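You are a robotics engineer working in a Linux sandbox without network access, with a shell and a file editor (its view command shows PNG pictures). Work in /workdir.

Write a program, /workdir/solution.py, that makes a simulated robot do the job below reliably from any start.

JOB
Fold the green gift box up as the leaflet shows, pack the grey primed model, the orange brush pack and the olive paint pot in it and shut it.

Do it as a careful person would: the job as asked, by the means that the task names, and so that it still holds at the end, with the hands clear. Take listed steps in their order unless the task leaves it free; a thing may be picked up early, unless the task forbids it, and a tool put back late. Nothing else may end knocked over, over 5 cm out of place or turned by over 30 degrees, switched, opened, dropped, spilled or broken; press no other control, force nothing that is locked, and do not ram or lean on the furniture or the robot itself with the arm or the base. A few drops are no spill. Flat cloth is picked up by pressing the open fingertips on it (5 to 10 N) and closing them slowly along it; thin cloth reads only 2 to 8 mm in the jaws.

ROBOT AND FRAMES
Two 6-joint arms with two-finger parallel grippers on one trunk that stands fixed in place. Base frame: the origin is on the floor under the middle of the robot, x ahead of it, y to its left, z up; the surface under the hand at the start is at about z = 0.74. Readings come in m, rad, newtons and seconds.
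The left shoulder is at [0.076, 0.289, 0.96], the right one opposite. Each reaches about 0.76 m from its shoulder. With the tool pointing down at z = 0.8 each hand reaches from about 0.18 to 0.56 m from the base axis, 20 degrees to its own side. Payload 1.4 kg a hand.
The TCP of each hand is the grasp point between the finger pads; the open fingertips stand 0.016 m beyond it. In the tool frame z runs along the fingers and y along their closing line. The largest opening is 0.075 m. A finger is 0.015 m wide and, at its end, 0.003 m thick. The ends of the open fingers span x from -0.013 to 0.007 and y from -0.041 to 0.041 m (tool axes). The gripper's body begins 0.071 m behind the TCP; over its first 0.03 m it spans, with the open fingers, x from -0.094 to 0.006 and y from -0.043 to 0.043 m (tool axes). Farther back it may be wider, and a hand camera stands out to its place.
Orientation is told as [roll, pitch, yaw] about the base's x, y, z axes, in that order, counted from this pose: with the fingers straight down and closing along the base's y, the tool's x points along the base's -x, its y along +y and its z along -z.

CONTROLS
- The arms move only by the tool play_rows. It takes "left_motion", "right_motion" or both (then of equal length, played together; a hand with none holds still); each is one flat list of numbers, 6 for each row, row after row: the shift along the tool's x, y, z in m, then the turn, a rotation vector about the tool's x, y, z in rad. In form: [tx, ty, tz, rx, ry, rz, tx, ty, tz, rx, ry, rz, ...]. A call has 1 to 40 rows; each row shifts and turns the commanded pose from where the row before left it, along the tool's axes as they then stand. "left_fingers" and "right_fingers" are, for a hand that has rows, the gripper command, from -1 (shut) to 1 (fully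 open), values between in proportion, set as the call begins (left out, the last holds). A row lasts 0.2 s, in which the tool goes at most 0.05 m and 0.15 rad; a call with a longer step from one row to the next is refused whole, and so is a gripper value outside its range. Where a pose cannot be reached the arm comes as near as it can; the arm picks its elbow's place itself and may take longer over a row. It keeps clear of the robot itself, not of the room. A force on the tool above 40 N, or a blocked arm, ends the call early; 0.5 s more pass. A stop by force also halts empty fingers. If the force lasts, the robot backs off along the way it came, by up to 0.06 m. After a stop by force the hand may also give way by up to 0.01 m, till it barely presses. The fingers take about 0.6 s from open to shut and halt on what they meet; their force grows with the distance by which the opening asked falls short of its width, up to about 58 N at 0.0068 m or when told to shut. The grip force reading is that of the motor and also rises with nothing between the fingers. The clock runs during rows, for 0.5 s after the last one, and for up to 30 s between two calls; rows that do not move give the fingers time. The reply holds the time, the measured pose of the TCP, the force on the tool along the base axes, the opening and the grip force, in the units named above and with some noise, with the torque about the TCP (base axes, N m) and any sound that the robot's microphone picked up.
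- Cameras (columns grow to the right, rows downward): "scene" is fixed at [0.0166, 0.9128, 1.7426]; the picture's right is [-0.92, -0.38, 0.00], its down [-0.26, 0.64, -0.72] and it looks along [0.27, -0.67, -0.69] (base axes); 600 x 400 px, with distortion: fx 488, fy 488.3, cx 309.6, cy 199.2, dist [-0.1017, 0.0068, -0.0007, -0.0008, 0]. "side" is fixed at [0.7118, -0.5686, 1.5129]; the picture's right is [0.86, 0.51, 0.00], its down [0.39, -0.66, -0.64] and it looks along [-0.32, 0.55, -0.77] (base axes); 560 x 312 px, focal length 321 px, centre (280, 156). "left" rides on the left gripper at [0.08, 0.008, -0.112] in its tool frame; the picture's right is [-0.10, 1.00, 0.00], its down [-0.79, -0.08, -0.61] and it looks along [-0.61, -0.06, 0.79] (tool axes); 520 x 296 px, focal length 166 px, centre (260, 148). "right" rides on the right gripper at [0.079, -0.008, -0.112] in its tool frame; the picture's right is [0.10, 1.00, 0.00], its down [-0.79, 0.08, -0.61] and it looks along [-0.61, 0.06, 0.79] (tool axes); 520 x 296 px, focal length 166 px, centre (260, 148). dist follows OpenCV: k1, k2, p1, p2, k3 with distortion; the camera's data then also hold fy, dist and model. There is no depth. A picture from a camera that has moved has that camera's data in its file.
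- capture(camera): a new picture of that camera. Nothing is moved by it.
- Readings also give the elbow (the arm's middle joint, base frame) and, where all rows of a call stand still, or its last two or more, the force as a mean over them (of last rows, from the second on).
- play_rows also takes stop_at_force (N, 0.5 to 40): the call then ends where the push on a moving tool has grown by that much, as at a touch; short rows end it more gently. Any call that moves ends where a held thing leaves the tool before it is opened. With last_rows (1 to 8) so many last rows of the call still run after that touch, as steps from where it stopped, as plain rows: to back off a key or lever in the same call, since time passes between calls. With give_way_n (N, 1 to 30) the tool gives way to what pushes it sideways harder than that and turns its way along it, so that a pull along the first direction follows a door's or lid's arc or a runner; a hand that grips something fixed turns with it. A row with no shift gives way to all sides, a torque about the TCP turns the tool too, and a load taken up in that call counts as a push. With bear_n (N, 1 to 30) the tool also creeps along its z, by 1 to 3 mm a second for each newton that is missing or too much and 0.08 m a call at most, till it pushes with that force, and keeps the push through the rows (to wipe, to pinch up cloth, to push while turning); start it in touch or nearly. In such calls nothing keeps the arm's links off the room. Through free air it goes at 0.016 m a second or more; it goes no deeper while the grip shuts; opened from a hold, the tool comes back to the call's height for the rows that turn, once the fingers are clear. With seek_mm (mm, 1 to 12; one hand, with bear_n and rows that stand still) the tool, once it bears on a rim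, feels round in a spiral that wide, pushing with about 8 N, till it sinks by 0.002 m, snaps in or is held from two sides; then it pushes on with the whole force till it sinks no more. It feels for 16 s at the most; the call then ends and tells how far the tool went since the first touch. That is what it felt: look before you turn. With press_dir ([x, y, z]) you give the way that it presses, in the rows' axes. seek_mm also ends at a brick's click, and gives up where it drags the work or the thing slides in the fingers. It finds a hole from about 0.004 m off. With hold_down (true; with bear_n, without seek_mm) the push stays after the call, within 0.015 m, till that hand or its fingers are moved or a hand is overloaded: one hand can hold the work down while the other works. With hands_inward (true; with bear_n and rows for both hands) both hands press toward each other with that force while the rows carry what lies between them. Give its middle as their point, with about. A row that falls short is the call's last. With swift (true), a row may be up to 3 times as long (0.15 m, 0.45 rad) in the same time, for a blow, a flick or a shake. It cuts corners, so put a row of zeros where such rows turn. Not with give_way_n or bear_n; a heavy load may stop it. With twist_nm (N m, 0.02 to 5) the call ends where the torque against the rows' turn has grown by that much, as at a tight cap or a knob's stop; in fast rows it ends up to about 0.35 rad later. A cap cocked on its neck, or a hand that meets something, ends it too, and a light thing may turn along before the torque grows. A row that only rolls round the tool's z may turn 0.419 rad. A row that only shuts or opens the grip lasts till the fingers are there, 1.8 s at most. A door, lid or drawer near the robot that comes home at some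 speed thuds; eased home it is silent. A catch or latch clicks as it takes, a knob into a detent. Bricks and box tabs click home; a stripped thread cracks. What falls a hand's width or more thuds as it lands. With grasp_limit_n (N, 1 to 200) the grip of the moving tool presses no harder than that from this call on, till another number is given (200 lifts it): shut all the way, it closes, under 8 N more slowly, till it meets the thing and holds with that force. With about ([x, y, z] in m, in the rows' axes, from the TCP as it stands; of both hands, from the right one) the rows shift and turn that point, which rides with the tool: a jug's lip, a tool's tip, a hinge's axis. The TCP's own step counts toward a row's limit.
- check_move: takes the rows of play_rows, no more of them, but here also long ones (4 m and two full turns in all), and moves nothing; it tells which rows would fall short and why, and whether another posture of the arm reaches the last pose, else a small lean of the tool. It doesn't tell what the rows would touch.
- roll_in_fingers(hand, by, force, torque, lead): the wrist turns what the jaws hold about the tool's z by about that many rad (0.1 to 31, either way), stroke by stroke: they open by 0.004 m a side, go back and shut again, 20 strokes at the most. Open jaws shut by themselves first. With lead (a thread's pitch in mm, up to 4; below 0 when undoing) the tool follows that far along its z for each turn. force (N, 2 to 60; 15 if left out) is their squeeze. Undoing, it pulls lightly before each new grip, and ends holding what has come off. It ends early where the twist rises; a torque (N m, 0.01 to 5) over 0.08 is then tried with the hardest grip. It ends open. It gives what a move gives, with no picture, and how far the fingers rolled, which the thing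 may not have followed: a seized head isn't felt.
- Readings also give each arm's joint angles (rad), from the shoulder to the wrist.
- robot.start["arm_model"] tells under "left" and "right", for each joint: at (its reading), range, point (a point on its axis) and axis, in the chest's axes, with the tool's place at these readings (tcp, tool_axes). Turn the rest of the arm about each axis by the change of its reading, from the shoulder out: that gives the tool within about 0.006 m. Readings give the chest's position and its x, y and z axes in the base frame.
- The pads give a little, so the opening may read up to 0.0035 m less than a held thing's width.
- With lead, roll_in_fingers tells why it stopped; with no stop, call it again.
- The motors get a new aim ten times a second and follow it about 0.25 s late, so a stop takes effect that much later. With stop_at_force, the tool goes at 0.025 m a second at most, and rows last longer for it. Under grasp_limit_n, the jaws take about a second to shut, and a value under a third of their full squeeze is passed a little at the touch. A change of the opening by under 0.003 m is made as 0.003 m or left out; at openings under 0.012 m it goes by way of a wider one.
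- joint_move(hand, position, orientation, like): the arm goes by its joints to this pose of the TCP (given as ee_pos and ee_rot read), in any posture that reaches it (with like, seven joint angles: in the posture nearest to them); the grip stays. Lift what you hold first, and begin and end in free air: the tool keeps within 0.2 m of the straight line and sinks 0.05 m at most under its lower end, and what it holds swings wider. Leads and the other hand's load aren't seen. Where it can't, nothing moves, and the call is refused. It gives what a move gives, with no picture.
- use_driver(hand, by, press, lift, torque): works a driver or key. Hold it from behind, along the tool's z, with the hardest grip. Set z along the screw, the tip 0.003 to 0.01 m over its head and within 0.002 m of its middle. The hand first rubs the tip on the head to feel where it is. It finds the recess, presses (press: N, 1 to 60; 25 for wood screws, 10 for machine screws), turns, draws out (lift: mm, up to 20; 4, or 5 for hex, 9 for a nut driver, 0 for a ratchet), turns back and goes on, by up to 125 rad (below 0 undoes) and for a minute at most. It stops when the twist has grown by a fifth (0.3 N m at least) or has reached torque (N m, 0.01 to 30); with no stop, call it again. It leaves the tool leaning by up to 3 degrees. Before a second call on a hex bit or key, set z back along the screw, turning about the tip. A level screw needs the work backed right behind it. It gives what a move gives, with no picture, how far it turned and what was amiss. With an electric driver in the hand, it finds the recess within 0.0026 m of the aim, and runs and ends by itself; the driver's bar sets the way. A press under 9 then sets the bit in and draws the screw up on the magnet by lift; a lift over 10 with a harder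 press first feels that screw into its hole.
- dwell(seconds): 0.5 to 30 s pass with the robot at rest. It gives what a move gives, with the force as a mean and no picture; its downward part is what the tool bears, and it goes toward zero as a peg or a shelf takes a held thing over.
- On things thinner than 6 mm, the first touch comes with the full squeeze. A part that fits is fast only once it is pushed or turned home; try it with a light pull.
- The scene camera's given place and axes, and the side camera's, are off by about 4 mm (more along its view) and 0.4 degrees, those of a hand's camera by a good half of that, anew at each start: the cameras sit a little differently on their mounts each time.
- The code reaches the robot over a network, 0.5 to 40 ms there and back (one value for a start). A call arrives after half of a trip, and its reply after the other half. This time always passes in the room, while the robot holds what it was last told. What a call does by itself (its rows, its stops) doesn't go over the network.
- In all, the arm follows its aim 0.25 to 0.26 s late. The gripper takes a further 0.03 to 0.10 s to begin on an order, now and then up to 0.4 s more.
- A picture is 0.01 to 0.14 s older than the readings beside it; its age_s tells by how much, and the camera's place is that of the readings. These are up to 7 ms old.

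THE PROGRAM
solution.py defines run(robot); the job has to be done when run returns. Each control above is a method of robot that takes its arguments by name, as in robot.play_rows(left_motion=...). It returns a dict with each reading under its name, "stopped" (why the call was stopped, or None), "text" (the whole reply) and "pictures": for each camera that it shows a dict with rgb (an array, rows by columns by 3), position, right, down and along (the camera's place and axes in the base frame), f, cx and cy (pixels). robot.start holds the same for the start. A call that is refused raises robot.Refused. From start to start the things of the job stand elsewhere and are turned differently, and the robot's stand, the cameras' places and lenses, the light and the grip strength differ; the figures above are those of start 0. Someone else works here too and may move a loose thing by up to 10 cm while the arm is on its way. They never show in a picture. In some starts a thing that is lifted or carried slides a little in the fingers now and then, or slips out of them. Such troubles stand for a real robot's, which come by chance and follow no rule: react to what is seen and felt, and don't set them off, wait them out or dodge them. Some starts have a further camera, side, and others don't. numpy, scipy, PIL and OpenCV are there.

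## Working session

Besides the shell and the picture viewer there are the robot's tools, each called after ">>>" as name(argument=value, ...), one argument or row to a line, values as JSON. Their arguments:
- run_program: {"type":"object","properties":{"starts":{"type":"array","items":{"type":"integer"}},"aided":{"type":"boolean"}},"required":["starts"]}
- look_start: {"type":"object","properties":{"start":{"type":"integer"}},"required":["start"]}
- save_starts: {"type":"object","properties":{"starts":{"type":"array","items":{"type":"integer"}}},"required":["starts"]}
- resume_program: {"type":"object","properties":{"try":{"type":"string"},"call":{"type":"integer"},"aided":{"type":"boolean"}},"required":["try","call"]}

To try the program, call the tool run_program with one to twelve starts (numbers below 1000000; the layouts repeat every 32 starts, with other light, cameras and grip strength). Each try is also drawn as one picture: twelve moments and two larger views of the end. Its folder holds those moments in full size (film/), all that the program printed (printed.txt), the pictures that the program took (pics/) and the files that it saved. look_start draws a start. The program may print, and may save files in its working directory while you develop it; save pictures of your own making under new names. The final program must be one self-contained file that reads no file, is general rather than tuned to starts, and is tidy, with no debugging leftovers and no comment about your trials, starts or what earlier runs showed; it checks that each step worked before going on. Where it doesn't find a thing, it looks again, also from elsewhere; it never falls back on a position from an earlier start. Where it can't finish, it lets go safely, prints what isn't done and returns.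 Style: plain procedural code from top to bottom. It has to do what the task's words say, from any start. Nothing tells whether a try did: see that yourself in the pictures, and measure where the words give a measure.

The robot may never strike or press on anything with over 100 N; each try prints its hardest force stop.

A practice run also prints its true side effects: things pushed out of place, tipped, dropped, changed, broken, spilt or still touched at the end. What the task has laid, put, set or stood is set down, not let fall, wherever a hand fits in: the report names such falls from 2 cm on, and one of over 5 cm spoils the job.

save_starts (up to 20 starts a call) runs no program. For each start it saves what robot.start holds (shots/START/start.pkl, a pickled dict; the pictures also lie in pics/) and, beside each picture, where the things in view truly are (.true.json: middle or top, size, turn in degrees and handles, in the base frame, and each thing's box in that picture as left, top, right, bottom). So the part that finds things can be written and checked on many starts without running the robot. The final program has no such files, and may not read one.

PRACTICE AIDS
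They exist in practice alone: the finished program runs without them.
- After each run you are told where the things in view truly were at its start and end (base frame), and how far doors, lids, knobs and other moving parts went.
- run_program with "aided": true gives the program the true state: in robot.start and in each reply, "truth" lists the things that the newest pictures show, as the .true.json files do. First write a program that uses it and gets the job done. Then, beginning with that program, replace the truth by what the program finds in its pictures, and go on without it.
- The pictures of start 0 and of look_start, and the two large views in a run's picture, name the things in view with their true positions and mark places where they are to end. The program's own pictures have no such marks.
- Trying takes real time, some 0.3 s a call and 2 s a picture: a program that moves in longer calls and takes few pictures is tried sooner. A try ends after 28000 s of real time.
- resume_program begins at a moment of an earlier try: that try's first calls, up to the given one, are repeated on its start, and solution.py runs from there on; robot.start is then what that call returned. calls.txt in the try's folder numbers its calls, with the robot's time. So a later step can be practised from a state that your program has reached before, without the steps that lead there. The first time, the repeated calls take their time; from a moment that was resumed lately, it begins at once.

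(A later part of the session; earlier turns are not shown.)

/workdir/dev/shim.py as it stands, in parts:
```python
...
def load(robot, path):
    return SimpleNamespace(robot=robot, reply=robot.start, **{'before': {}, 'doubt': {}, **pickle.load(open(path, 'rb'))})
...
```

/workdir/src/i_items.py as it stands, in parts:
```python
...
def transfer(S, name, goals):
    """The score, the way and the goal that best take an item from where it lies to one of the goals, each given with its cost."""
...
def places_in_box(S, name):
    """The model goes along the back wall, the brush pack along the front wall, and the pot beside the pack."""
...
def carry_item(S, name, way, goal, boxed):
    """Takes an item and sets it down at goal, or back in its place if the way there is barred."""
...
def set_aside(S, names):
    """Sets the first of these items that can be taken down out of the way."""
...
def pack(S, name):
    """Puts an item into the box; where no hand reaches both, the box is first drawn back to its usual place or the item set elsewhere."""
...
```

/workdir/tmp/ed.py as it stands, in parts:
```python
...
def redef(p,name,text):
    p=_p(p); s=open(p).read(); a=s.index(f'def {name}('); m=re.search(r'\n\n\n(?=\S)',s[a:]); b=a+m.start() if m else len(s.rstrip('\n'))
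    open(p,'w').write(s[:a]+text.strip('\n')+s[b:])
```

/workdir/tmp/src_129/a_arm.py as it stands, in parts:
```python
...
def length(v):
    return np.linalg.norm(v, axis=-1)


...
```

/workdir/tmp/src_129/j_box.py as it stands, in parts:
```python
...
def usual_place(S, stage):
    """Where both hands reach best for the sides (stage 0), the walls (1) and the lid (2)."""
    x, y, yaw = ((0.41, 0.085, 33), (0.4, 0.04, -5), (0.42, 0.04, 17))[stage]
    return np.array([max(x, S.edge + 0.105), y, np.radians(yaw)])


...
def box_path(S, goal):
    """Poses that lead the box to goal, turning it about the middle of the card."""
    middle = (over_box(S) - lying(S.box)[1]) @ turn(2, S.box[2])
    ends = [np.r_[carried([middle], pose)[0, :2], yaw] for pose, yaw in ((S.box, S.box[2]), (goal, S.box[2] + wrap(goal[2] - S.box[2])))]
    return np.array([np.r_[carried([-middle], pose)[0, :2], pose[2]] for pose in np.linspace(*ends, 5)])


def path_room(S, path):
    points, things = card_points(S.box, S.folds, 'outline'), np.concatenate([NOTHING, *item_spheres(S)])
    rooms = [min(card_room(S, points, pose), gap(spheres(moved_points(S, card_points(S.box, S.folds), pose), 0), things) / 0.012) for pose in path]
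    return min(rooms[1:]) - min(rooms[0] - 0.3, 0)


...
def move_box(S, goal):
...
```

```bash
cd /workdir; cat src/l_main.py; cat tmp/t1.py; cat dev/r1.py; cat dev/shim.py
```

```text
# ---------------------------------------------------------------- the job

def until(S, what, done, action, tries=4, check=look):
    """Does an action, and looks at what came of it, till it has worked."""
    S.tried = []
    for S.tries in range(tries + 1):
        try:
            if S.tries and check:
                check(S)
            if done():
                return
            if S.tries < tries:
                action()
        except Miss:
            let_go(S)
    raise GiveUp(f'could not {what}')


def bend(S, name, angle, action, *details):
    """Repeats an action till a crease stands at this angle; the more tries it takes, the less will do."""
    until(S, f'fold the {name}', lambda: S.folds[name] > angle - 2.5 * S.tries, lambda: action(S, *details), 5)


def get_ready(S):
    settle(S)
    until(S, 'survey the table', lambda: S.surveyed, lambda: survey(S), 2, None)


def clear_table(S):
    until(S, 'set the items aside', lambda: not any(in_the_way(S, name) for name in ITEMS),
          lambda: set_aside(S, [name for name in ITEMS if in_the_way(S, name)]), 12, None)


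def place_blank(S):
    rounds = len(S.rounds)
    until(S, 'bring the blank within reach', lambda: len(S.rounds) > rounds, lambda: bring_blank(S), 3, None)


def fold_sides(S):
    bend(S, 'far side', 50, raise_far_side)
    bend(S, 'near side', 50, raise_near_side)
    for name in SIDES:
        bend(S, name, 86, press_side, name)


def fold_ears(S):
    for name, top, least in zip(EARS, (130, 130, 148, 148), (71, 71, 82, 82)):
        if name in FRONT:
            bend(S, PANELS[name].parent, 78, press_side, PANELS[name].parent)
        bend(S, name, least, fold_ear, name, top)


def fold_front(S):
    bend(S, 'front wall', 39, raise_front)
    for name in SIDES:
        bend(S, name, 85, straighten, name)


def lock_front(S):
    S.pressed = False
    until(S, 'lock the inner wall', lambda: S.pressed and front_stands(S) and (clicked(S) or S.tries > 3), lambda: lock(S), 6)
    for name in SIDES + FRONT:
        S.folds[name] = 90
    S.creased -= {*SIDES, *FRONT[1:]}


def fold_back(S):
    bend(S, 'back wall', 32, raise_back)


def fold_lid(S):
    for name in ('far wing', 'near wing'):
        bend(S, name, 38, twist, name, 105, 0)
        bend(S, name, 89, twist, name, 157, 20)
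    bend(S, 'flap', 48, twist, 'flap', 120, 0)


def pack_items(S):
    lock_front(S)
    for name in ITEMS:
        until(S, f'pack the {name}', lambda: is_packed(S, name), lambda: pack(S, name), 8)


def shut_box(S):
    def is_shut():
        back, lid, flap = [S.folds[name] for name in ('back wall', 'lid', 'flap')]
        return front_stands(S) and back > 78 and back + lid > 175 and flap > 55
    def attempt():
        if S.folds['lid'] > 70:
            push_down(S, -22, 14)
        elif S.folds['flap'] < 45:
            twist(S, 'flap', 120, 0)
        else:
            shut(S)
    until(S, 'shut the lid', is_shut, attempt, 6)


STAGES = (get_ready, clear_table, place_blank, fold_sides, fold_ears, fold_front, lock_front, fold_back, fold_lid, pack_items, shut_box)


def run(robot):
    S = begin(robot)
    for k, stage in enumerate(STAGES):
        try:
            stage(S)
        except (GiveUp, robot.Refused) as reason:
            print(f'Stopped: {reason}. Not done:', ', '.join(left.__name__.replace('_', ' ') for left in STAGES[k:]))
            break
    else:
        print('The box is folded, packed and shut.')
    let_go(S)
exec(open('/workdir/tmp/lib.py').read())
for s in (127,115):
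    S=SimpleNamespace(**pickle.load(open(f'/workdir/runs/129_start{s}/end.pkl','rb'))); name='paint pot'; S.tried=[]
    there = SimpleNamespace(**{**vars(S), 'box': usual_place(S, 2)})
    print(S.items, S.box, transfer(S,name,places_in_box(S,name))[0], transfer(there,name,places_in_box(there,name))[0], transfer(S,name,places_aside(S,name,S.items[name]))[0])
def run(robot): go(robot)


# ================= dev shim
import pickle, time, os, traceback
np.set_printoptions(precision=3, suppress=True, linewidth=200)
class Spy:
    def __init__(s, r): s.r = r; s.start = r.start; s.Refused = r.Refused; s.truth = {}; s.log = open('log.txt', 'a'); s.read = open('readings.txt', 'a'); s.note(r.start); s.n = 0
    def note(s, r):
        for t in r.get('truth', []):
            s.truth[t['name'].replace('green gift box', '').strip() or 'box'] = dict(t, time=r.get('time'))
    def __getattr__(s, n):
        def f(**k):
            r = getattr(s.r, n)(**k); s.note(r); s.n += 1; s.last = r
            if n != 'capture': print(s.n, f"{r['time']:.1f}", n, *[f"{h[0]} {np.array(r[h + '_ee_pos']) * 1e3 // 1} F{np.round(r[h + '_contact_force'])} w{r[h + '_gripper_width'] * 1e3:.1f}" for h in SIDE], r.get('heard', ''), file=s.read, flush=True)
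            for l in r.get('text', '').split('\n'):
                if l.strip() and not l.startswith(('time', 'left_', 'right_', 'chest', 'left joints', 'right joints', 'truth', 'taken', 'stops so far')): print('  >>', n, r.get('time'), l[:200], file=s.log, flush=True)
            return r
        return f
def dump(S, name):
    pickle.dump({**{k: v for k, v in S.__dict__.items() if k not in ('robot', 'reply')}, 'when': S.reply['time']}, open(name + '.pkl', 'wb'))
def load(robot, path):
    return SimpleNamespace(robot=robot, reply=robot.start, **{'before': {}, 'doubt': {}, **pickle.load(open(path, 'rb'))})
_take_view = take_view
def take_view(S, hand):
    view = _take_view(S, hand)
    os.makedirs('views', exist_ok=True)
    pickle.dump(dict(reply={k: v for k, v in S.reply.items() if k not in ('text', 'pictures', 'truth')}, shot=S.robot.last, hand=hand, command=dict(S.command), offset=dict(S.offset), mount=dict(S.mount), given=S.given_mount, box=S.box, folds=dict(S.folds),
                     before=dict(S.before), creased=set(S.creased), truth=dict(S.robot.truth), white=dict(S.white)), open(f'views/{len(os.listdir("views")):03d}.pkl', 'wb'))
    return view
SHORT={'near side':'NS','far side':'FS','near front ear':'NF','far front ear':'FF','near back ear':'NB','far back ear':'FB','front wall':'FW','wall top':'WT','inner wall':'IW','back wall':'BW','lid':'LID','near wing':'NW','far wing':'FWi','flap':'FL'}
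def tname(n): return n.replace('near','left').replace('far','right').replace('wing','lid wing').replace('flap','lid flap')
def say(S, *a):
    print(f"{S.reply['time']:.0f}s", *a, file=S.robot.log, flush=True)
def report(S):
    T = S.robot.truth; s = f"box {S.box[0]:.3f} {S.box[1]:.3f} {np.degrees(wrap(S.box[2])):.0f}"
    if 'box' in T:
        s += ' off ' + str(np.r_[(S.box[:2] - T['box']['centre'][:2]) * 1e3, np.degrees(wrap(S.box[2] - np.radians(T['box']['yaw'])))].round(1))
    for n, k in SHORT.items():
        t = T.get(tname(n), {}).get('now')
        if n in S.creased or abs((t or 0) - S.folds[n]) > 14 and t is not None: s += f" {k}={S.folds[n]:.0f}" + ('' if t is None or abs(t - S.folds[n]) < 2.5 else f"({t:.0f})")
    return s + ' wt%d' % round(T.get('wall top', {}).get('now', -1))
def traced(name, after=None):
    f = globals()[name]
    def g(S, *a, **k):
        if not after: say(S, name, *[x.round(3) if isinstance(x, np.ndarray) else x for x in a if isinstance(x, (str, int, np.ndarray)) and np.size(x) < 4])
        try: r = f(S, *a, **k)
        except (Miss, GiveUp) as e:
            if not getattr(e, 'told', 0): say(S, '!!', type(e).__name__, e, [x.name + ':' + str(x.lineno) for x in traceback.extract_tb(e.__traceback__) if x.name != 'g'][:4]); e.told = 1
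            raise
        if after: say(S, ' ', name, after(S, r, *a))
        return r
    globals()[name] = g
for n in ('raise_far_side', 'raise_near_side', 'press_side', 'fold_ear', 'raise_front', 'straighten', 'roll_in', 'lock', 'raise_back', 'twist', 'shut', 'slide', 'carry_item', 'draw_near', 'seek_item', 'move_box', 'let_go', 'stand_up', 'push_down'): traced(n)
traced('look', lambda S, r: report(S))
traced('take_bearings', lambda S, r, *a: f"{len(S.rounds[-1])} {report(S)} " + str({h[0]: np.degrees(S.offset[h]).round(1).tolist() for h in SIDE}))
traced('survey', lambda S, r: f"edge {S.edge:.3f} " + str({n: p.round(3).tolist() for n, p in S.items.items()}))
traced('prepare', lambda S, r, *a: ' '.join(f'{w.hand[0]}{w.index}:{w.score:.2f}' for w in r))
traced('best_place', lambda S, r, *a: f'{r[0]:.2f} {r[1]}')
traced('sight_item', lambda S, r, h, n, sp: f'{r*1e3:.0f} {S.items[n]}')
traced('glance', lambda S, r, h: f'{r.found.sum():.0f}/{r.due.sum():.0f} {((r.box - S.box) * [1e3, 1e3, 57]).round(1)}')

_until = until; _until.__defaults__ = (4, look)
def until(S, *a, **k):
    dump(S, f"s{S.robot.n:04d}"); return _until(S, *a, **k)
def start_no(): return os.getcwd().split('_start')[-1]
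def find_state(robot):
    import glob
    for f in sorted(glob.glob(f'/workdir/runs/*_start{start_no()}/s*.pkl'))[::-1]:
        if os.path.getsize(f) and abs(pickle.load(open(f, 'rb')).get('when', -9) - robot.start['time']) < 1.5: return f
SNAPS = []
def snap(S, label='', cams=('scene', 'side')):
    ims = []; keep = S.reply
    for c in cams:
        try: p = S.robot.capture(camera=c)['pictures'][c]
        except Exception: continue
        A = np.c_[p['right'], p['down'], p['along']]; l = (np.r_[S.box[:2], TABLE + 0.06] - p['position']) @ A; u, v = p['f'] * l[:2] / l[2] + [p['cx'], p['cy']]; r = p['f'] * 0.2 / l[2]
        ims.append(cv2.warpAffine(np.uint8(p['rgb']), np.array([[120 / r, 0, 120 - u * 120 / r], [0, 120 / r, 120 - v * 120 / r]]), (240, 240), flags=cv2.INTER_CUBIC))
    im = np.concatenate(ims); cv2.putText(im, str(label), (2, 14), 0, 0.5, (255, 255, 0)); SNAPS.append(im)
    rows = [np.concatenate((SNAPS[k:k + 6] + [0 * im] * 6)[:6], 1) for k in range(0, len(SNAPS), 6)]; cv2.imwrite('snaps.png', np.concatenate(rows)[..., ::-1])
    T = S.robot.truth; b = T.get('box'); M = turn(2, S.box[2]); out = []
    for h in SIDE:
        p, f = felt(S, h); out.append(f"{h[0]} {((p - lying(S.box)[1]) @ M * 1e3).round().astype(int)} f{(f @ M).round(1)}")
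    say(S, label, f"box {b['centre'][0]:.3f} {b['centre'][1]:.3f} {b['centre'][2]:.3f} {b['yaw']:.0f}", *[f"{SHORT[n]}{T[tname(n)]['now']:.0f}" for n in WATCH if tname(n) in T], *out)
WATCH = ['back wall', 'lid', 'flap', 'near wing', 'far wing', 'near back ear', 'far back ear']
def go(robot, first=0, last=99, state=None):
    robot = Spy(robot); S = load(robot, state or find_state(robot)) if first else begin(robot); t = time.time()
    try:
        for k, stage in list(enumerate(STAGES))[first:last + 1]:
            dump(S, f'stage{k}'); say(S, f'## {k} {stage.__name__} call {robot.n} real {time.time() - t:.0f}'); stage(S)
        dump(S, f'stage{k + 1}'); let_go(S); print('done', stage.__name__, robot.n, report(S))
    except (GiveUp, Miss) as e:
        print('gave up', stage.__name__, e, report(S)); dump(S, 'end')
    except Exception:
        print(traceback.format_exc()[-600:]); dump(S, 'end')
    return S
```

```bash
cd /workdir; export OMP_NUM_THREADS=1 OPENBLAS_NUM_THREADS=1; cat > tmp/t1.py <<'E'
exec(open('/workdir/tmp/lib.py').read())
import time
S=SimpleNamespace(**pickle.load(open(f'/workdir/runs/129_start115/end.pkl','rb'))); name='paint pot'; S.tried=[]
print(S.items,S.box,S.packed,S.edge,{k:round(v) for k,v in S.folds.items()})
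for dx in (0,-0.03,-0.06):
  for dy in (0,-0.04,-0.08):
    o=[]
    for dw in (0,-0.3,-0.6):
        there = SimpleNamespace(**{**vars(S), 'box': usual_place(S, 2)+[dx,dy,dw]}); t=time.time()
        o.append('%.2f (%.1f)'%(transfer(there,name,places_in_box(there,name))[0], path_room(S,box_path(S,there.box))))
    print(dx,dy,o,round(time.time()-t,1))
E
python3 tmp/t1.py; grep -n "pack the\|carry_item\|!!\|## 9" runs/129_start115/log.txt | tail -30
```

```text
{'paint pot': array([ 0.466, -0.341,  0.   ])} [ 0.459  0.111 -0.002] {'model': array([0.016, 0.026, 3.102]), 'brush pack': array([-0.014, -0.027,  0.003])} 0.3800000000000002 {'far side': 90, 'near side': 90, 'far front ear': 90, 'near front ear': 90, 'far back ear': 87, 'near back ear': 87, 'front wall': 90, 'wall top': 90, 'inner wall': 90, 'back wall': 19, 'lid': -3, 'far wing': 94, 'near wing': 94, 'flap': 60, 'roll': 0}
0 0 ['0.00 (1.5)', '0.00 (1.7)', '0.34 (1.7)'] 0.5
0 -0.04 ['0.64 (1.5)', '0.57 (1.7)', '0.51 (1.7)'] 0.5
0 -0.08 ['0.80 (1.5)', '0.80 (1.7)', '0.80 (1.7)'] 0.5
-0.03 0 ['0.49 (0.8)', '0.49 (1.3)', '0.66 (1.3)'] 0.5
-0.03 -0.04 ['0.80 (0.8)', '0.80 (1.3)', '0.80 (1.3)'] 0.5
-0.03 -0.08 ['0.80 (0.8)', '0.80 (1.3)', '0.80 (1.3)'] 0.5
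-0.06 0 ['0.80 (-0.2)', '0.80 (0.3)', '0.80 (0.3)'] 0.5
-0.06 -0.04 ['0.80 (-0.2)', '0.80 (0.3)', '0.80 (0.3)'] 0.6
-0.06 -0.08 ['0.80 (-0.2)', '0.80 (0.3)', '0.80 (0.3)'] 0.6
5:38s carry_item brush pack [ 0.48 -0.26  0.  ] False
9:74s carry_item paint pot [ 0.44 -0.34  0.  ] False
16:120s carry_item model [ 0.58  -0.32  -2.618] False
175:1518s ## 9 pack_items call 711 real 1772
184:1560s carry_item model [0.483 0.082 2.934] True
190:1596s carry_item brush pack [ 0.434  0.033 -0.209] True
196:1629s carry_item paint pot [0.508 0.018 0.837] True
199:1650s !! Miss the box is not where it was ['glance:1310']
201:1664s !! Miss right hand out of reach, approached as far as the arm can: row 1 (row 1: the arm can't take that pose from this posture; short by 0.0 m and 0.052 rad) ['carry_item:1502', 'set_down:1440', 'play:726']
205:1702s carry_item paint pot [ 0.46 -0.34  0.  ] False
210:1732s carry_item paint pot [ 0.46 -0.34  0.  ] False
215:1763s carry_item paint pot [ 0.46 -0.34  0.  ] False
220:1793s carry_item paint pot [ 0.46 -0.34  0.  ] False
225:1824s carry_item paint pot [ 0.46 -0.34  0.  ] False
230:1854s carry_item paint pot [ 0.46 -0.34  0.  ] False
235:1884s carry_item paint pot [ 0.46 -0.34  0.  ] False
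```

```bash
cd /workdir; cat src/k_fold.py src/f_jobs.py
```

```text
# ---------------------------------------------------------------- folding

def pin(S, way):
    arrive(S, way)
    glance(S, way.hand)
    follow(S, way, [1], 0.03, fix=1)
    follow(S, way, [2, 3], (0.004, 0.02))


def unpin(S, way):
    follow(S, way, [2, 1, 0], (0.03, 0.01, 0.03))


def grip_card(S, way, k, speed=0.02, still=3, squeeze=200):
    follow(S, way, [k], speed, jaws=0, still=still, grasp_limit_n=squeeze)
    if width(S, way.hand) < 0.0008:
        raise Miss('the fingers missed the card')


def release(S, way, jaws):
    play(S, {way.hand: [S.command[way.hand]]}, still=2, jaws=jaws)


def expect(S, name, angle):
    S.creased.add(name)
    S.before.setdefault(name, S.folds[name])
    S.folds[name] = angle


def fold_over(S, way, name, first):
    """Turns a gripped side up and well past upright, brings it back and lets it go."""
    expect(S, name, 67)
    follow(S, way, range(first, first + 5), 0.012, still=10)
    follow(S, way, range(first + 5, first + 8))
    release(S, way, 0.04)
    follow(S, way, [first + 8])


def grip_side(S, way):
    follow(S, way, [1], fix=1)
    follow(S, way, [2], 0.008)
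    grip_card(S, way, 2)


def raise_far_side(S):
    """The near side is pinned and the blank tipped up on that crease by its far edge, which then stays up high enough to be gripped."""
    if S.folds['far side'] > 12:
        way, = prepare(S, 0, far_side_job)
        arrive(S, way)
        grip_side(S, way)
        return fold_over(S, way, 'far side', 3)
    work, aid = prepare(S, 0, sweep_job)
    pin(S, aid)
    arrive(S, work)
    expect(S, 'far side', 10)
    expect(S, 'near side', 13)
    follow(S, work, [1, 2], (0.03, 0.004))
    follow(S, work, range(3, 12), 0.012, still=8)
    follow(S, work, range(12, 16), 0.015)
    for way in options(S, far_side_job(S, [work.hand]).work, S.box)[:1]:
        follow(S, way, [0], jaws=way.opening)
        grip_side(S, way)
        unpin(S, aid)
        route(S, aid.hand, home(aid.hand))
        return fold_over(S, way, 'far side', 3)
    unpin(S, aid)


def raise_near_side(S):
    work, aid = prepare(S, 0, near_side_job)
    pin(S, aid)
    arrive(S, work)
    follow(S, work, [1], 0.03, fix=1)
    follow(S, work, [2], 0.004, still=1)
    work.poses[0][2:5, 2] = felt(S, work.hand, work.poses[2][2])[0][2]
    follow(S, work, [2, 3], 0.008, still=1)
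    grip_card(S, work, 4)
    fold_over(S, work, 'near side', 5)
    unpin(S, aid)


def press_side(S, name):
    """Presses a side far inward for a while, so that it springs back no further than upright."""
    work, aid = prepare(S, 0, press_job, name)
    pin(S, aid)
    arrive(S, work)
    follow(S, work, [1, 2], 0.015)
    steer(S, [(work, [3])], 0.015)
    rest, command = joints_of(S, work, [4, 5])
    play(S, {work.hand: [within_lag(work.hand, *pair) for pair in zip(rest, command + work.extra)]}, 0.015)
    wait(S, 28)
    expect(S, name, 90)
    for ear in EARS:
        if PANELS[ear].parent == name:
            expect(S, ear, -20)
    follow(S, work, range(6, 10), 0.025)
    unpin(S, aid)


def fold_ear(S, name, top):
    work, aid = prepare(S, 1, ear_job, name, top)
    pin(S, aid)
    arrive(S, work, 0.075 if S.folds[name] < 30 else 0.04)
    glance(S, work.hand)
    follow(S, work, [1])
    grip_card(S, work, 2, 0.006, 2)
    expect(S, name, 0.6 * top)
    follow(S, work, range(3, 7), 0.015, still=2)
    wait(S, 20)
    follow(S, work, [7, 8])
    release(S, work, 0.024)
    follow(S, work, [9], 0.03)
    unpin(S, aid)


def raise_front(S):
    """One hand lifts the box by its near side, so that the other gets a finger under the inner wall and can draw the front wall up."""
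    work, aid = prepare(S, 1, front_job)
    arrive(S, aid, 0.035)
    glance(S, aid.hand)
    follow(S, aid, [1])
    grip_card(S, aid, 1)
    follow(S, aid, [2])
    arrive(S, work)
    follow(S, work, [1], fix=1)
    follow(S, work, [2], 0.01)
    grip_card(S, work, 3)
    for name, angle in (('front wall', 56), ('wall top', 5), ('inner wall', 5)):
        expect(S, name, angle)
    together(S, [(aid, [3, 4]), (work, [4, 5])], still=1)
    together(S, [(aid, [5, 5]), (work, [6, 7])], still=4)
    wait(S, 25)
    follow(S, work, [8, 9])
    release(S, work, 0.04)
    follow(S, work, [10])
    follow(S, aid, [6], still=2)
    release(S, aid, 0.04)
    follow(S, aid, [7])


def straighten(S, name):
    way, = prepare(S, 1, upright_job, name, 94)
    arrive(S, way)
    follow(S, way, [1])
    grip_card(S, way, 2, still=5)
    release(S, way, 0.03)
    follow(S, way, [0])


def clicked(S):
    return S.sounds.count('click') > 1


def roll_in(S):
    """Pushes the front wall upright, rolls the inner wall over the ears and squeezes the two together.

    Where the tabs catch on the floor on their way, the squeezed walls are rocked till they lie together. Before the walls are
    let go, the pads slide down them under a light squeeze, which sets the tabs into the mouths of their slots."""
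    work, aid = prepare(S, 1, roll_job)
    pin(S, aid)
    arrive(S, work)
    follow(S, work, [1, 2])
    follow(S, work, range(3, 9), 0.01)
    wait(S, 10)
    if not front_stands(S):
        S.sounds = ''
    for name in FRONT:
        expect(S, name, 90)
    follow(S, work, [9], 0.008, still=2)
    follow(S, work, [10], 0.012, still=1)
    follow(S, work, [11], 0.006, jaws=0, grasp_limit_n=24, still=12)
    for squeeze in (24, 30, 40, 50):
        if width(S, work.hand) > 0.0102:
            follow(S, work, [12, 13], 0.01, jaws=0, grasp_limit_n=squeeze, still=4)
    follow(S, work, [11], still=3, jaws=0.013)
    follow(S, work, [14], 0.008, still=1)
    follow(S, work, [14], still=7, jaws=0, grasp_limit_n=13)
    follow(S, work, [15], 0.008, still=2)
    follow(S, work, [16], 0.015, still=2)
    across = turn(2, S.box[2])[:, 1]
    S.box = S.box + across * ((felt(S, work.hand)[0] - work.poses[0][16]) @ across)
    release(S, work, 0.02)
    follow(S, work, [17])
    unpin(S, aid)


def push_down(S, out, force):
    """Presses down with shut fingers, so far (mm) out from the front wall's top."""
    way, = prepare(S, 1, push_job, out, force)
    arrive(S, way)
    follow(S, way, [1], fix=1)
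    follow(S, way, [2, 3], 0.008, still=2)
    follow(S, way, [4, 0])


def lock(S):
    """Presses the tabs home from the top of the wall; the inner wall is rolled in first if it is up, or if pressing alone has been in vain."""
    if not front_stands(S) or S.pressed:
        S.pressed = False
        roll_in(S)
    push_down(S, -4, 25)
    S.pressed = True


def hold_wall(S, way):
    """The grip is light, since a hard one works the tabs up out of their slots."""
    arrive(S, way)
    glance(S, way.hand)
    follow(S, way, [1], fix=1)
    grip_card(S, way, 1, still=7, squeeze=24)


def leave_wall(S, way):
    follow(S, way, [1])
    release(S, way, 0.035)
    follow(S, way, [0])


def raise_back(S):
    """One hand tips the tray on its front crease, so that the other can take the flap and draw lid and back wall up."""
    work, aid = prepare(S, 1, back_job)
    hold_wall(S, aid)
    follow(S, aid, [2, 3], 0.015, still=2)
    S.folds['pitch'] = 25
    try:
        arrive(S, work, 0.075)
    finally:
        del S.folds['pitch']
    follow(S, work, [1], 0.015)
    grip_card(S, work, 1)
    for name, angle in (('back wall', 42), ('lid', 0), ('flap', 0)):
        expect(S, name, angle)
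    together(S, [(aid, [4, 5]), (work, [2, 3])])
    follow(S, work, range(4, 8), still=2)
    wait(S, 25)
    follow(S, work, [8, 9])
    release(S, work, 0.05)
    follow(S, work, [10])
    leave_wall(S, aid)


def twist(S, name, top, seconds):
    """Grips a wing or the flap and turns it about its crease to top, while the other hand holds the box down."""
    first = 35 if name == 'flap' and S.folds[name] < 25 else min(S.folds[name] + 45, 100)
    work, aid = prepare(S, 2, twist_job, name, first, top, (0, -30, 30) if name == 'flap' else (0, 20, -22))
    hold_wall(S, aid)
    follow(S, aid, [2])
    arrive(S, work, 0.075)
    follow(S, work, [1], still=1)
    grip_card(S, work, 2, 0.004)
    expect(S, name, (0.59 if seconds else 0.5) * top)
    follow(S, work, [3, 4], still=2)
    if seconds:
        wait(S, seconds)
    follow(S, work, [5, 6])
    release(S, work, 0.03)
    follow(S, work, [7])
    leave_wall(S, aid)


def shut(S):
    """One hand brings the lid over and backs its wall; the other first holds the box and then tucks the flap in behind the inner wall."""
    work, aid = prepare(S, 2, shut_job)
    arrive(S, aid)
    follow(S, aid, [1], still=2, fix=1)
    follow(S, aid, [2, 3], (0.004, 0.02), still=2)
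    arrive(S, work, 0.0)
    for name in ('back wall', 'lid'):
        expect(S, name, 54)
    follow(S, work, range(1, 8), 0.012, still=1)
    follow(S, work, [8], 0.012, 2, jaws=0.072, still=1)
    follow(S, aid, range(4, 8), 0.015)
    follow(S, work, [9, 10], 0.006, still=1)
    if length(felt(S, work.hand, work.poses[2][10])[0] - work.poses[0][10]) > 0.011:
        raise Miss('the lid does not come down')
    follow(S, aid, [8])
    steer(S, [(work, [10, 11, 12, 13, 14, 15, 15, 16, 17, 18]), (aid, [9, 10, 11, 12, 13, 14, 15, 15, 16, 17])])
    follow(S, aid, [18], 0.015)
    route(S, aid.hand, home(aid.hand), 0.0)
    follow(S, work, [19], 0.012, still=2)
    wait(S, 25)
    follow(S, work, [20, 21], 0.012)
SIDES = ('far side', 'near side')
EARS = ('far front ear', 'near front ear', 'far back ear', 'near back ear')
FRONT = ('front wall', 'wall top', 'inner wall', *EARS[:2])


def sweep_job(S):
    def edge(roll, push, lift, out=48):
        return step(out, -1.4, -10 - roll / 2, (-push, lift), 22, folds={'roll': roll, 'near side': roll})
    steps = [step(60, 40, -10, finger=22), step(60, 7, -10, finger=22), step(60, -1.4, -10, (0, -3), 22), step(48, -1.4, -10, (-7, -2), 22)]
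    steps += [edge(roll, 7, 1.4 * min(1, roll / 12)) for roll in (1, 6, 12, 20, 30, 40, 48, 56)]
    steps += [edge(45, 7, 0.3), edge(35, 5, 0.3), edge(26, 4, 0.3), edge(24, 0, 0, 73)]
    tipped = [{**S.folds, 'roll': roll, 'near side': roll} for roll in (20, 40, 58)]
    work = crease_ways(S, 'far side', steps, (0, -20, 20, -40, 40), range(-24, 25, 12), 0.044, ['left'])
    aid = hold_ways(S, [(-104.4, y) for y in (0, -30, 30)], (3.5, 0, -17), states=tipped)
    return job([work], [aid], in_line=(1, 0.021), then=[far_side_job(S, ['left'])])


def fold_steps(name, radius, first):
    up = [polar(angle, radius, push=(0, -3 - 2 * (angle > 100)), folds={name: angle}) for angle in (first, 72, 90, 108, 125)]
    down = [polar(angle, radius, push=(0, -2), folds={name: angle}) for angle in (108, 90, 72)]
    return up + down + [polar(72, radius, back=55, folds={name: 70})]


def far_side_job(S, hands=SIDE):
    steps = [step(62, 45, -35, finger=27), step(62, 5, -35, finger=27), step(34, 1.5, -35, (-1, -1.5), 27)] + fold_steps('far side', 21, 55)
    return job([crease_ways(S, 'far side', steps, (0, -20, 20, -40, 40), opening=0.055, hands=hands)])


def near_side_job(S):
    work = []
    for tilt in (-40, -34, -28):
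        steps = [step(62, 40, tilt, finger=21), step(62, 7, tilt, finger=21), step(62, -1.4, tilt, (0, -3), 21), step(30, -1.4, tilt, (-3.5, -2), 21),
                 step(28, -1.4, tilt, (-2, -3), 5)] + fold_steps('near side', 30, 90 + tilt)
        work.append(crease_ways(S, 'near side', steps, (0, -25, 25, -50, 50), opening=0.036))
        work[-1].cost += (tilt + 40) / 30
    return job(work, [hold_ways(S, [(x, y) for x in (0, -40, 40) for y in (-100, 100, -150, 160)], (-2, 0, -15))])


def press_job(S, name):
    def onto(angle, radius, *push):
        return polar(angle, radius, 0, push=push, finger=-3, folds={name: angle})
    force, height = min(14.5 + 2 * S.tries, 18), 31 if name == 'far side' else 26
    steps = [step(50, 74, finger=-3), step(45, height, finger=-3), onto(100, height + 4, -3, 0), onto(118, height + 6, -3.5, -2),
             onto(138, 36, -5, -9), onto(149, 36, -5, -force), onto(138, 35, -2, -5), onto(115, 34, -1, 0), step(20, 34, finger=-3),
             step(20, 74, finger=-3)]
    aid = hold_ways(S, [(x, y) for x in (0, -40, 40) for y in (-100, 100, -150, 160)], PANELS[name].axes @ [3.5, 0, -18])
    return job([crease_ways(S, name, steps, (0, -20, 20), range(-24, 25, 12), 0.0)], [aid])


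def ear_job(S, name, top):
    now, side = S.folds[name], {PANELS[name].parent: 88}
    first, rest = max(now + 10, 10), 0.6 * top + 4
    def at(angle, radius=36, **more):
        return polar(angle, radius, folds={name: angle, **side}, **more)
    middle = (first + now) / 2
    steps = [polar(middle, 38, first - 90, back=back) for back in (50, 0)]
    steps += [at(angle) for angle in np.linspace(first, top, 5)] + [at((top + rest) / 2), at(rest), at(rest, back=50)]
    work = crease_ways(S, name, steps, [0], [s * a for s in (1, -1) for a in (90, 78, 102, 66, 114)], 0.04, best_lean=90)
    aid = hold_ways(S, [(x, y) for x in (0, -60, 60) for y in (-40, 40, -150, 160)], (0, 0, -12))
    aid.cost += 4 * length(aid.spot / 1000 - PANELS[name].crease[:2])
    return job([keep_off_card(S, work, range(2, 7), [name])], [aid])


def front_job(S):
    def link(wall, inner, *push, roll=0):
        folds = {'front wall': wall, 'wall top': inner - wall, 'roll': roll}
        return step(49 * cos(wall) + 25 * cos(inner), 49 * sin(wall) + 25 * sin(inner), inner - 90, push or (0, 0), folds=folds)
    steps = [step(125, 69, -46, finger=28), step(115, 13, -46, finger=28), step(80, 13, -46, finger=28), step(78, 13, -46),
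             link(25, 55, 0, 3), link(50, 70, -4, 3), link(75, 80, -5, 1), link(90, 88, -5, 0), link(80, 85), link(58, 78), link(58, 78)]
    steps[-1].back = 0.06
    work = crease_ways(S, 'front wall', steps, [-50], opening=0.05)
    steps = [step(4, 82, -3), polar(88, 33, -3), step(0, 76, -3), step(1, 47, -2, (0, -5)), step(1, 33, -2, (0, -9), along=4),
             step(1, 33, -2, (0, -9), along=5), polar(90, 33, 2), step(0, 82)]
    aid = keep_off_card(S, crease_ways(S, 'near side', steps, (-22, -30, -14, 0), range(-36, 37, 6), 0.02), [1], ['near side'], 0.035, -0.002)
    return job([work], [aid], (slice(2, 9), slice(2, 6)))


def upright_job(S, name, angle):
    steps = [polar(90, 28, back=50), polar(90, 28), polar(angle, 28, folds={name: angle})]
    return job([keep_off_card(S, crease_ways(S, name, steps, (0, -20, 20)), [1], [name], 0.04)])


def rolled(S):
    """The angle between the front wall and the inner wall; it is seen far better than either of their two creases."""
    return S.folds['wall top'] + S.folds['inner wall']


def front_stands(S):
    return S.folds['front wall'] > 72


def roll_job(S):
    def upon(angle, radius, normal, toward):
        c, s = cos(angle), sin(angle)
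        return step(-radius * s + 1.4 * c, 49 + radius * c + 1.4 * s, 0, (toward * s - normal * c, -normal * s - toward * c), -29)
    wall = np.clip(S.folds['front wall'], 30, 55)
    if rolled(S) < 60:
        opening, out, up = 0.055, 101 * cos(wall) + 20, 101 * sin(wall) - 12
        steps = [step(out, 119, finger=-29), step(out, up, finger=-29), step(40, 71, 0, (-1, 0), -29), upon(0, 36, 3, 0), upon(25, 32, 5, 1.5),
                 upon(45, 24, 7, 3), upon(65, 18, 10, 3), upon(85, 17, 13, 2), upon(100, 17, 17, 0), step(-16, 43, 0, (2, -24), -29),
                 step(-16, 24, 0, (3, -8), -29)]
    else:
        opening = 0.033
        steps = [step(out, up, tilt, push, 18) for out, up, tilt, *push in (
            (100, 62, -62, 0, 0), (55, 25, -62, 0, 0), (28, 26, -62, 0, 0), (14, 29, -62, -3, 0), (3, 32, -55, -5, 0), (3, 35, -40, -5, 0),
            (3, 38, -25, -4, -2), (3, 38, -12, -3, -4), (3, 34, 0, -2, -6), (3, 27, 0, -1, -8), (3, 20, 0, 0, -8))]
    steps += [step(-3, 17, 0, (0, -4)), step(-3, 13, 0, (0, -14)), step(1, 22, -10, (0, 4)), step(-3, 32, 0, (0, 3)), step(-3, 13, 0, (0, -22)),
              step(-3, 13), step(-3, 75)]
    work = crease_ways(S, 'front wall', steps, (0, -12, 12), range(-24, 25, 12), opening)
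    aid = hold_ways(S, [(x, y) for x in (0, -20, 20) for y in (13, 28, 43)], (0, -2, -18))
    return job([keep_off_card(S, work, [12], FRONT, 0.03)], [aid], in_line=(0, 0.021))


def push_job(S, out, most):
    steps = [step(out, up, 0, (0, -force), across=0) for up, force in ((85, 0), (61, 0), (51, most / 2), (51, most), (51, 0))]
    return job([crease_ways(S, 'front wall', steps, (0, -15, 15), [0], 0.0)])


def wall_grip(S, steps, shifts=(0, -25, 25)):
    return keep_off_card(S, crease_ways(S, 'front wall', steps, shifts, range(-30, 31, 15), 0.045), [1], FRONT, 0.045)


def back_job(S):
    def tray(pitch, push, back=0):
        return step(-3.3, 23, push=(0, -push), back=back, folds={'pitch': pitch})
    def flap(pitch, wall, lid, back=0, push=0):
        return step(19, 0, -90, (3 * push, 1.5 * push), back=back, folds={'pitch': pitch, 'back wall': wall, 'lid': lid})
    aid = wall_grip(S, [tray(0, 0, 60), tray(0, 0), tray(12, 3), tray(25, 3), tray(12, 4), tray(0, 8)])
    steps = [flap(25, 0, 0, 60), flap(25, 0, 0), flap(12, 13, 0)] + [flap(0, wall, 0, push=1) for wall in (25, 45, 70, 91)]
    steps += [flap(0, 93, 0), flap(0, 70, 0), flap(0, 54, 0), flap(0, 54, 0, 50)]
    work = crease_ways(S, 'flap', steps, (0, -30, 30), range(-30, 31, 15), 0.06, own=True)
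    return job([work], [aid], (slice(None), [5]))


def twist_job(S, name, first, top, shifts):
    now, wall, rest = S.folds[name], S.folds['back wall'], 0.595 * top + 2
    middle, last, work = (first + now) / 2 if now > 30 else first, max(rest, first - 10), []
    for end in (15, 30, 45, 60, 75):
        steps = [polar(middle, 36, first - 90, back=30), polar(middle, 20, first - 90), polar(first, 20, folds={name: first})]
        steps += [polar(angle, 20, folds={name: angle, 'back wall': wall + (end - wall) * share})
                  for angle, share in (((first + top) / 2, 0.5), (top, 1), ((top + rest) / 2, 0.5))]
        steps += [polar(last, 20, folds={name: last}), polar(last, 42, back=28, folds={name: rest})]
        work.append(keep_off_card(S, crease_ways(S, name, steps, shifts, range(-75, 76, 15), 0.03), (2, 3, 4), [name], margin=-0.005))
        work[-1].cost += abs(end - wall) / 200
    aid = wall_grip(S, [step(-3.3, 23, back=60), step(-3.3, 23), step(-3.3, 23, push=(0, -8))])
    return job(work, [aid], (slice(None), [2]))


def shut_job(S):
    def upon(out, up, *push):
        """The backs of both fingers over the front wall."""
        return step(out, up, -30, push or (0, 0), across=0)
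    def pinch(lid, flap, *push, back=0):
        """The outer finger on the flap and the inner one on the lid."""
        reach = 142.8 + 28 * cos(flap) / sin(flap) + 1.4
        return step(reach * sin(lid) + 28 * cos(lid) - 153.2, 50.4 + reach * cos(lid) - 28 * sin(lid), 54 - lid, push or (0, 0), 25, back)
    def lid(wall, angle, tilt, push, out=122, off=0, finger=0, brace=0):
        wall, angle = max(wall, S.folds['back wall']), max(angle, S.folds['lid'])
        a = wall + angle
        return step(out, -3 - off, -tilt - a, (-brace * cos(a), push + brace * sin(a)), finger, folds={'back wall': wall, 'lid': angle})
    def span(angle, tilt, push, brace=0):
        """One finger on the lid and the other behind the back wall."""
        return lid(90, angle, tilt, push, (73 * cos(tilt) - 0.8 + 3 * cos(angle)) / sin(angle), 0, -37, brace)
    ajar = np.clip(S.folds['lid'] + 14, 62, 69)
    steps = [upon(-4, 90), upon(-12, 66), upon(-12, 55, 0, -3), upon(-12, 55, -2, -17), upon(-12, 55, 0, -3), upon(-10, 60), upon(32, 75), upon(32, 155),
             pinch(54, 50, back=28), pinch(54, 50), pinch(ajar, 56, 0.5, -1.5), pinch(ajar, 75, -1.5, -1.5), pinch(ajar, 93, -3, -2),
             pinch(ajar + 1, 110, -3.5, -2.3), pinch(71, 110, -3, -1.5), pinch(78, 108, -3, -1.5), pinch(78, 100, -2, -1, back=5),
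             pinch(78, 84, back=12), pinch(78, 70, back=70)]
    aid = crease_ways(S, 'front wall', steps, [0], (0, -10, 10, -20, 20), 0.05)
    steps = [lid(0, 0, 58, 0, 175, 22), lid(0, 0, 58, 0, 125, 12), lid(50, 0, 58, 0.5), lid(70, 0, 55, 1), lid(90, 0, 52, 1.5), lid(90, 20, 48, 2),
             lid(90, 38, 45, 2.3, 95), lid(90, 46, 42, 3, 56), lid(90, 46, 42, 3, 56, 0, -37), lid(90, 51, 42, 3, 62, 0, -37), span(54, 44, 3),
             span(54, 44, 0, 0.5), span(54, 44, 0, 1.5), span(54, 44, 0, 2.5), span(56, 43, 0, 3), span(68, 40, 0, 3), span(78, 38, 4, 3),
             span(82, 36, 9, 2), span(88, 30, 10, 1), span(90, 26, 14), span(90, 26, 0), lid(90, 90, 26, 0, 60, 60, -37)]
    work = crease_ways(S, 'lid', steps, [0], range(-30, 31, 15), 0.07, own=True)
    return job([work], [aid], (slice(0, 6), [3]))
```

```bash
cd /workdir; export OMP_NUM_THREADS=1 OPENBLAS_NUM_THREADS=1; cat > tmp/e.py <<'E'
exec(open('/workdir/tmp/ed.py').read())
redef('src/i_items.py','pack','''def pack(S, name):
    """Puts an item into the box; where no hand reaches both, the box is first drawn nearer or the item set elsewhere."""
    score, way, goal = transfer(S, name, places_in_box(S, name))
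    if score > 0.1:
        return carry_item(S, name, way, goal, True)
    for shift in ((0, 0, 0), (-0.015, -0.04, -0.3), (-0.015, -0.08, -0.3)):
        there = SimpleNamespace(**{**vars(S), 'box': usual_place(S, 2) + shift})
        if length((there.box - S.box)[:2]) > 0.015 and path_room(S, box_path(S, there.box)) > 0.2:
            if transfer(there, name, places_in_box(there, name))[0] > 0.3:
                return move_box(S, there.box)
    set_aside(S, [name])
''')
E
cat tmp/ed.py; python3 tmp/e.py; tail -16 src/i_items.py; ./mk.sh r1; cp -r src tmp/src_130
```

```text
import re
def _p(p): return p if '/' in p else '/workdir/src/'+p.replace('.py','')+'.py'
def sub(p,a,b,n=1):
    p=_p(p); s=open(p).read(); assert s.count(a)>=1,(p,a); open(p,'w').write(s.replace(a,b) if n==0 else s.replace(a,b,n))
def redef(p,name,text):
    p=_p(p); s=open(p).read(); a=s.index(f'def {name}('); m=re.search(r'\n\n\n(?=\S)',s[a:]); b=a+m.start() if m else len(s.rstrip('\n'))
    open(p,'w').write(s[:a]+text.strip('\n')+s[b:])
            S.packed[name] = local
            del S.items[name]
    return name in S.packed


def pack(S, name):
    """Puts an item into the box; where no hand reaches both, the box is first drawn nearer or the item set elsewhere."""
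    score, way, goal = transfer(S, name, places_in_box(S, name))
    if score > 0.1:
        return carry_item(S, name, way, goal, True)
    for shift in ((0, 0, 0), (-0.015, -0.04, -0.3), (-0.015, -0.08, -0.3)):
        there = SimpleNamespace(**{**vars(S), 'box': usual_place(S, 2) + shift})
        if length((there.box - S.box)[:2]) > 0.015 and path_room(S, box_path(S, there.box)) > 0.2:
            if transfer(there, name, places_in_box(there, name))[0] > 0.3:
                return move_box(S, there.box)
    set_aside(S, [name])
```

>>> run_program(
  starts=[147,158,159,128,130,132,133,134,136,138,141,142],
  aided=true,
)

```text
start 147: the program ran to its end; ended at 1774 s after 852 calls; force stops 0; side effects: none; picture: runs/130_start147/film.png
truly, at the start (base frame, m): green gift box middle [0.56, 0.18, 0.741], turned 29.0 degrees; grey primed model middle [0.653, -0.089, 0.757], turned 10.0 degrees; green gift box inside top [0.559, 0.181, 0.743], turned 29.0 degrees; orange brush pack middle [0.493, -0.15, 0.75], turned -174.0 degrees; olive paint pot middle [0.44, -0.091, 0.756], turned 146.0 degrees; green gift box left back ear middle [0.41, 0.212, 0.741], turned to 0.0 degrees (shut 90.0, open 0.0); green gift box left lid wing middle [0.371, 0.304, 0.741], turned to 0.0 degrees (shut 90.0, open 0.0); green gift box left side middle [0.458, 0.124, 0.741], turned to 0.0 degrees (shut 90.0, open 0.0); green gift box left front ear middle [0.508, 0.034, 0.741], turned to -0.0 degrees (shut 90.0, open 0.0); green gift box back wall middle [0.511, 0.269, 0.741], turned to -0.0 degrees (shut 90.0, open 0.0); green gift box lid middle [0.465, 0.353, 0.741], turned to -0.0 degrees (shut 90.0, open 0.0); green gift box lid flap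 middle [0.421, 0.433, 0.741], turned to 0.0 degrees (shut 90.0, open 0.0); green gift box wall top middle [0.622, 0.067, 0.741], turned to -0.0 degrees (shut 90.0, open 0.0); green gift box inner wall middle [0.636, 0.043, 0.741], turned to -0.0 degrees (shut 90.0, open 0.0); green gift box front wall middle [0.609, 0.091, 0.741], turned to -0.0 degrees (shut 90.0, open 0.0); green gift box right back ear middle [0.613, 0.324, 0.741], turned to 0.0 degrees (shut 90.0, open 0.0)
truly, at the end (base frame, m): green gift box middle [0.454, 0.007, 0.741], turned 19.0 degrees; grey primed model middle [0.449, 0.037, 0.76], turned 109.0 degrees; green gift box inside top [0.454, 0.009, 0.743], turned 19.0 degrees; orange brush pack middle [0.446, -0.027, 0.753], turned -162.0 degrees; blue box lid middle [0.586, -0.495, 0.757], turned -90.0 degrees; green gift box left front ear middle [0.419, -0.082, 0.766], turned to 89.6 degrees (shut 90.0, open 0.0); green gift box back wall middle [0.43, 0.081, 0.766], turned to 87.7 degrees (shut 90.0, open 0.0); green gift box left back ear middle [0.37, 0.057, 0.766], turned to 89.4 degrees (shut 90.0, open 0.0)
truly, parts that move: green gift box left back ear turns from 90 (shut) to 0 (open) degrees: 0 at the start, -34.6 to 147.8 on the way, 89.4 at the end; green gift box left lid wing turns from 90 (shut) to 0 (open) degrees: 0 at the start, 0 to 154.6 on the way, 91.7 at the end; green gift box left side turns from 90 (shut) to 0 (open) degrees: 0 at the start, 0 to 149.7 on the way, 89.9 at the end; green gift box left front ear turns from 90 (shut) to 0 (open) degrees: -0 at the start, -34.1 to 130.8 on the way, 89.6 at the end; green gift box back wall turns from 90 (shut) to 0 (open) degrees: -0 at the start, -2.9 to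 90.5 on the way, 87.7 at the end; green gift box lid turns from 90 (shut) to 0 (open) degrees: -0 at the start, -2.2 to 94.9 on the way, 94.9 at the end; green gift box lid flap turns from 90 (shut) to 0 (open) degrees: 0 at the start, -2.3 to 117.3 on the way, 84.6 at the end; green gift box wall top turns from 90 (shut) to 0 (open) degrees: -0 at the start, -0.7 to 95.6 on the way, 90.2 at the end
done shut_box 852 box 0.451 -0.001 17 off [-3.4 -7.9 -1.7] NB=85(89) FB=85(89) FW=88 BW=88 LID=92(95) NW=94 FWi=94(91) FL=88(85) wt90

start 158: the program ran to its end; ended at 1504 s after 706 calls; force stops 0; side effects: none; picture: runs/130_start158/film.png
truly, at the start (base frame, m): green gift box middle [0.408, 0.066, 0.741], turned -12.0 degrees; grey primed model middle [0.517, -0.165, 0.757], turned 39.0 degrees; green gift box inside top [0.408, 0.068, 0.743], turned -12.0 degrees; orange brush pack middle [0.312, -0.264, 0.75], turned -126.0 degrees; olive paint pot middle [0.305, -0.168, 0.756], turned 30.0 degrees; green gift box left side middle [0.294, 0.091, 0.741], turned to 0.0 degrees (shut 90.0, open 0.0); green gift box left back ear middle [0.316, 0.189, 0.741], turned to 0.0 degrees (shut 90.0, open 0.0); green gift box left front ear middle [0.273, -0.009, 0.741], turned to -0.0 degrees (shut 90.0, open 0.0); green gift box back wall middle [0.429, 0.165, 0.741], turned to -0.0 degrees (shut 90.0, open 0.0); green gift box front wall middle [0.386, -0.033, 0.741], turned to -0.0 degrees (shut 90.0, open 0.0); green gift box wall top middle [0.38, -0.06, 0.741], turned to -0.0 degrees (shut 90.0, open 0.0); green gift box inner wall middle [0.374, -0.087, 0.741], turned to -0.0 degrees (shut 90.0, open 0.0); green gift box left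 lid wing middle [0.347, 0.284, 0.741], turned to 0.0 degrees (shut 90.0, open 0.0); green gift box right side middle [0.521, 0.041, 0.741], turned to 0.0 degrees (shut 90.0, open 0.0); green gift box lid middle [0.45, 0.259, 0.741], turned to 0.0 degrees (shut 90.0, open 0.0); green gift box right back ear middle [0.543, 0.14, 0.741], turned to 0.0 degrees (shut 90.0, open 0.0)
truly, at the end (base frame, m): green gift box middle [0.416, 0.044, 0.741], turned 19.0 degrees; grey primed model middle [0.406, 0.073, 0.76], turned 110.0 degrees; green gift box inside top [0.415, 0.046, 0.743], turned 19.0 degrees; orange brush pack middle [0.411, 0.01, 0.753], turned -161.0 degrees; olive paint pot middle [0.483, 0.039, 0.759], turned 48.0 degrees; blue box lid middle [0.436, -0.545, 0.757], turned -90.0 degrees; green gift box back wall middle [0.391, 0.118, 0.766], turned to 87.6 degrees (shut 90.0, open 0.0); green gift box left back ear middle [0.332, 0.094, 0.766], turned to 89.5 degrees (shut 90.0, open 0.0); green gift box right back ear middle [0.453, 0.135, 0.766], turned to 89.4 degrees (shut 90.0, open 0.0)
truly, parts that move: green gift box left side turns from 90 (shut) to 0 (open) degrees: 0 at the start, 0 to 153.2 on the way, 90.2 at the end; green gift box left back ear turns from 90 (shut) to 0 (open) degrees: 0 at the start, -47.4 to 147.3 on the way, 89.5 at the end; green gift box left front ear turns from 90 (shut) to 0 (open) degrees: -0 at the start, -47 to 129.9 on the way, 89.6 at the end; green gift box back wall turns from 90 (shut) to 0 (open) degrees: -0 at the start, -1.8 to 90.5 on the way, 87.6 at the end; green gift box front wall turns from 90 (shut) to 0 (open) degrees: -0 at the start, -3.4 to 90.5 on the way, 89.4 at the end; green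 gift box wall top turns from 90 (shut) to 0 (open) degrees: -0 at the start, -2.4 to 95.6 on the way, 90.7 at the end; green gift box inner wall turns from 90 (shut) to 0 (open) degrees: -0 at the start, -0.3 to 109.9 on the way, 88.5 at the end; green gift box left lid wing turns from 90 (shut) to 0 (open) degrees: 0 at the start, 0 to 153.9 on the way, 91.6 at the end
done shut_box 706 box 0.422 0.040 18 off [ 6.3 -4.2 -0.6] NB=86(90) FB=86(89) FW=90 BW=88 LID=92(95) NW=95(92) FWi=94 FL=88(85) wt91

start 159: the program ran to its end; ended at 1567 s after 765 calls; force stops 0; side effects: none; picture: runs/130_start159/film.png
truly, at the start (base frame, m): green gift box middle [0.43, 0.302, 0.741], turned -3.0 degrees; grey primed model middle [0.613, -0.021, 0.757], turned 62.0 degrees; green gift box inside top [0.43, 0.303, 0.743], turned -3.0 degrees; orange brush pack middle [0.427, -0.061, 0.75], turned -42.0 degrees; olive paint pot middle [0.394, 0.035, 0.756], turned -171.0 degrees; green gift box left front ear middle [0.309, 0.206, 0.741], turned to -0.0 degrees (shut 90.0, open 0.0); green gift box left side middle [0.314, 0.308, 0.741], turned to 0.0 degrees (shut 90.0, open 0.0); green gift box front wall middle [0.425, 0.201, 0.741], turned to -0.0 degrees (shut 90.0, open 0.0); green gift box wall top middle [0.423, 0.173, 0.741], turned to -0.0 degrees (shut 90.0, open 0.0); green gift box inner wall middle [0.422, 0.145, 0.741], turned to -0.0 degrees (shut 90.0, open 0.0); green gift box left back ear middle [0.32, 0.409, 0.741], turned to 0.0 degrees (shut 90.0, open 0.0); green gift box back wall middle [0.436, 0.403, 0.741], turned to -0.0 degrees (shut 90.0, open 0.0); green gift box right front ear middle [0.54, 0.193, 0.741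], turned to -0.0 degrees (shut 90.0, open 0.0); green gift box right side middle [0.546, 0.295, 0.741], turned to 0.0 degrees (shut 90.0, open 0.0); green gift box left lid wing middle [0.335, 0.507, 0.741], turned to 0.0 degrees (shut 90.0, open 0.0); green gift box right back ear middle [0.551, 0.396, 0.741], turned to 0.0 degrees (shut 90.0, open 0.0)
truly, at the end (base frame, m): green gift box middle [0.434, 0.039, 0.741], turned 18.0 degrees; grey primed model middle [0.425, 0.068, 0.76], turned 108.0 degrees; green gift box inside top [0.434, 0.041, 0.743], turned 18.0 degrees; orange brush pack middle [0.427, 0.006, 0.753], turned 19.0 degrees; olive paint pot middle [0.499, 0.033, 0.759], turned -92.0 degrees; blue box lid middle [0.436, -0.445, 0.757], turned -90.0 degrees; green gift box back wall middle [0.41, 0.113, 0.766], turned to 87.6 degrees (shut 90.0, open 0.0); green gift box left back ear middle [0.35, 0.089, 0.766], turned to 89.4 degrees (shut 90.0, open 0.0); green gift box right back ear middle [0.472, 0.129, 0.766], turned to 89.4 degrees (shut 90.0, open 0.0); green gift box left front ear middle [0.398, -0.05, 0.766], turned to 89.6 degrees (shut 90.0, open 0.0)
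truly, parts that move: green gift box left front ear turns from 90 (shut) to 0 (open) degrees: -0 at the start, -39.1 to 129.8 on the way, 89.6 at the end; green gift box left side turns from 90 (shut) to 0 (open) degrees: 0 at the start, 0 to 151 on the way, 89.9 at the end; green gift box front wall turns from 90 (shut) to 0 (open) degrees: -0 at the start, -4.6 to 90.5 on the way, 89.5 at the end; green gift box wall top turns from 90 (shut) to 0 (open) degrees: -0 at the start, -1.2 to 96.3 on the way, 91.8 at the end; green gift box inner wall turns from 90 (shut) to 0 (open) degrees: -0 at the start, -3.2 to 109.4 on the way, 88.2 at the end; green gift box left back ear turns from 90 (shut) to 0 (open) degrees: 0 at the start, -39.6 to 148.2 on the way, 89.4 at the end; green gift box back wall turns from 90 (shut) to 0 (open) degrees: -0 at the start, -2.4 to 90.5 on the way, 87.6 at the end; green gift box right front ear turns from 90 (shut) to 0 (open) degrees: -0 at the start, -23.6 to 129.6 on the way, 89.6 at the end
done shut_box 765 box 0.418 0.043 19 off [-15.7   3.7   0.9] NB=86(89) FB=85(89) FW=89 BW=88 LID=93 NW=93 FWi=94 FL=88(84) wt92

start 128: the program ran to its end; ended at 1479 s after 701 calls; force stops 0; side effects: none; picture: runs/130_start128/film.png
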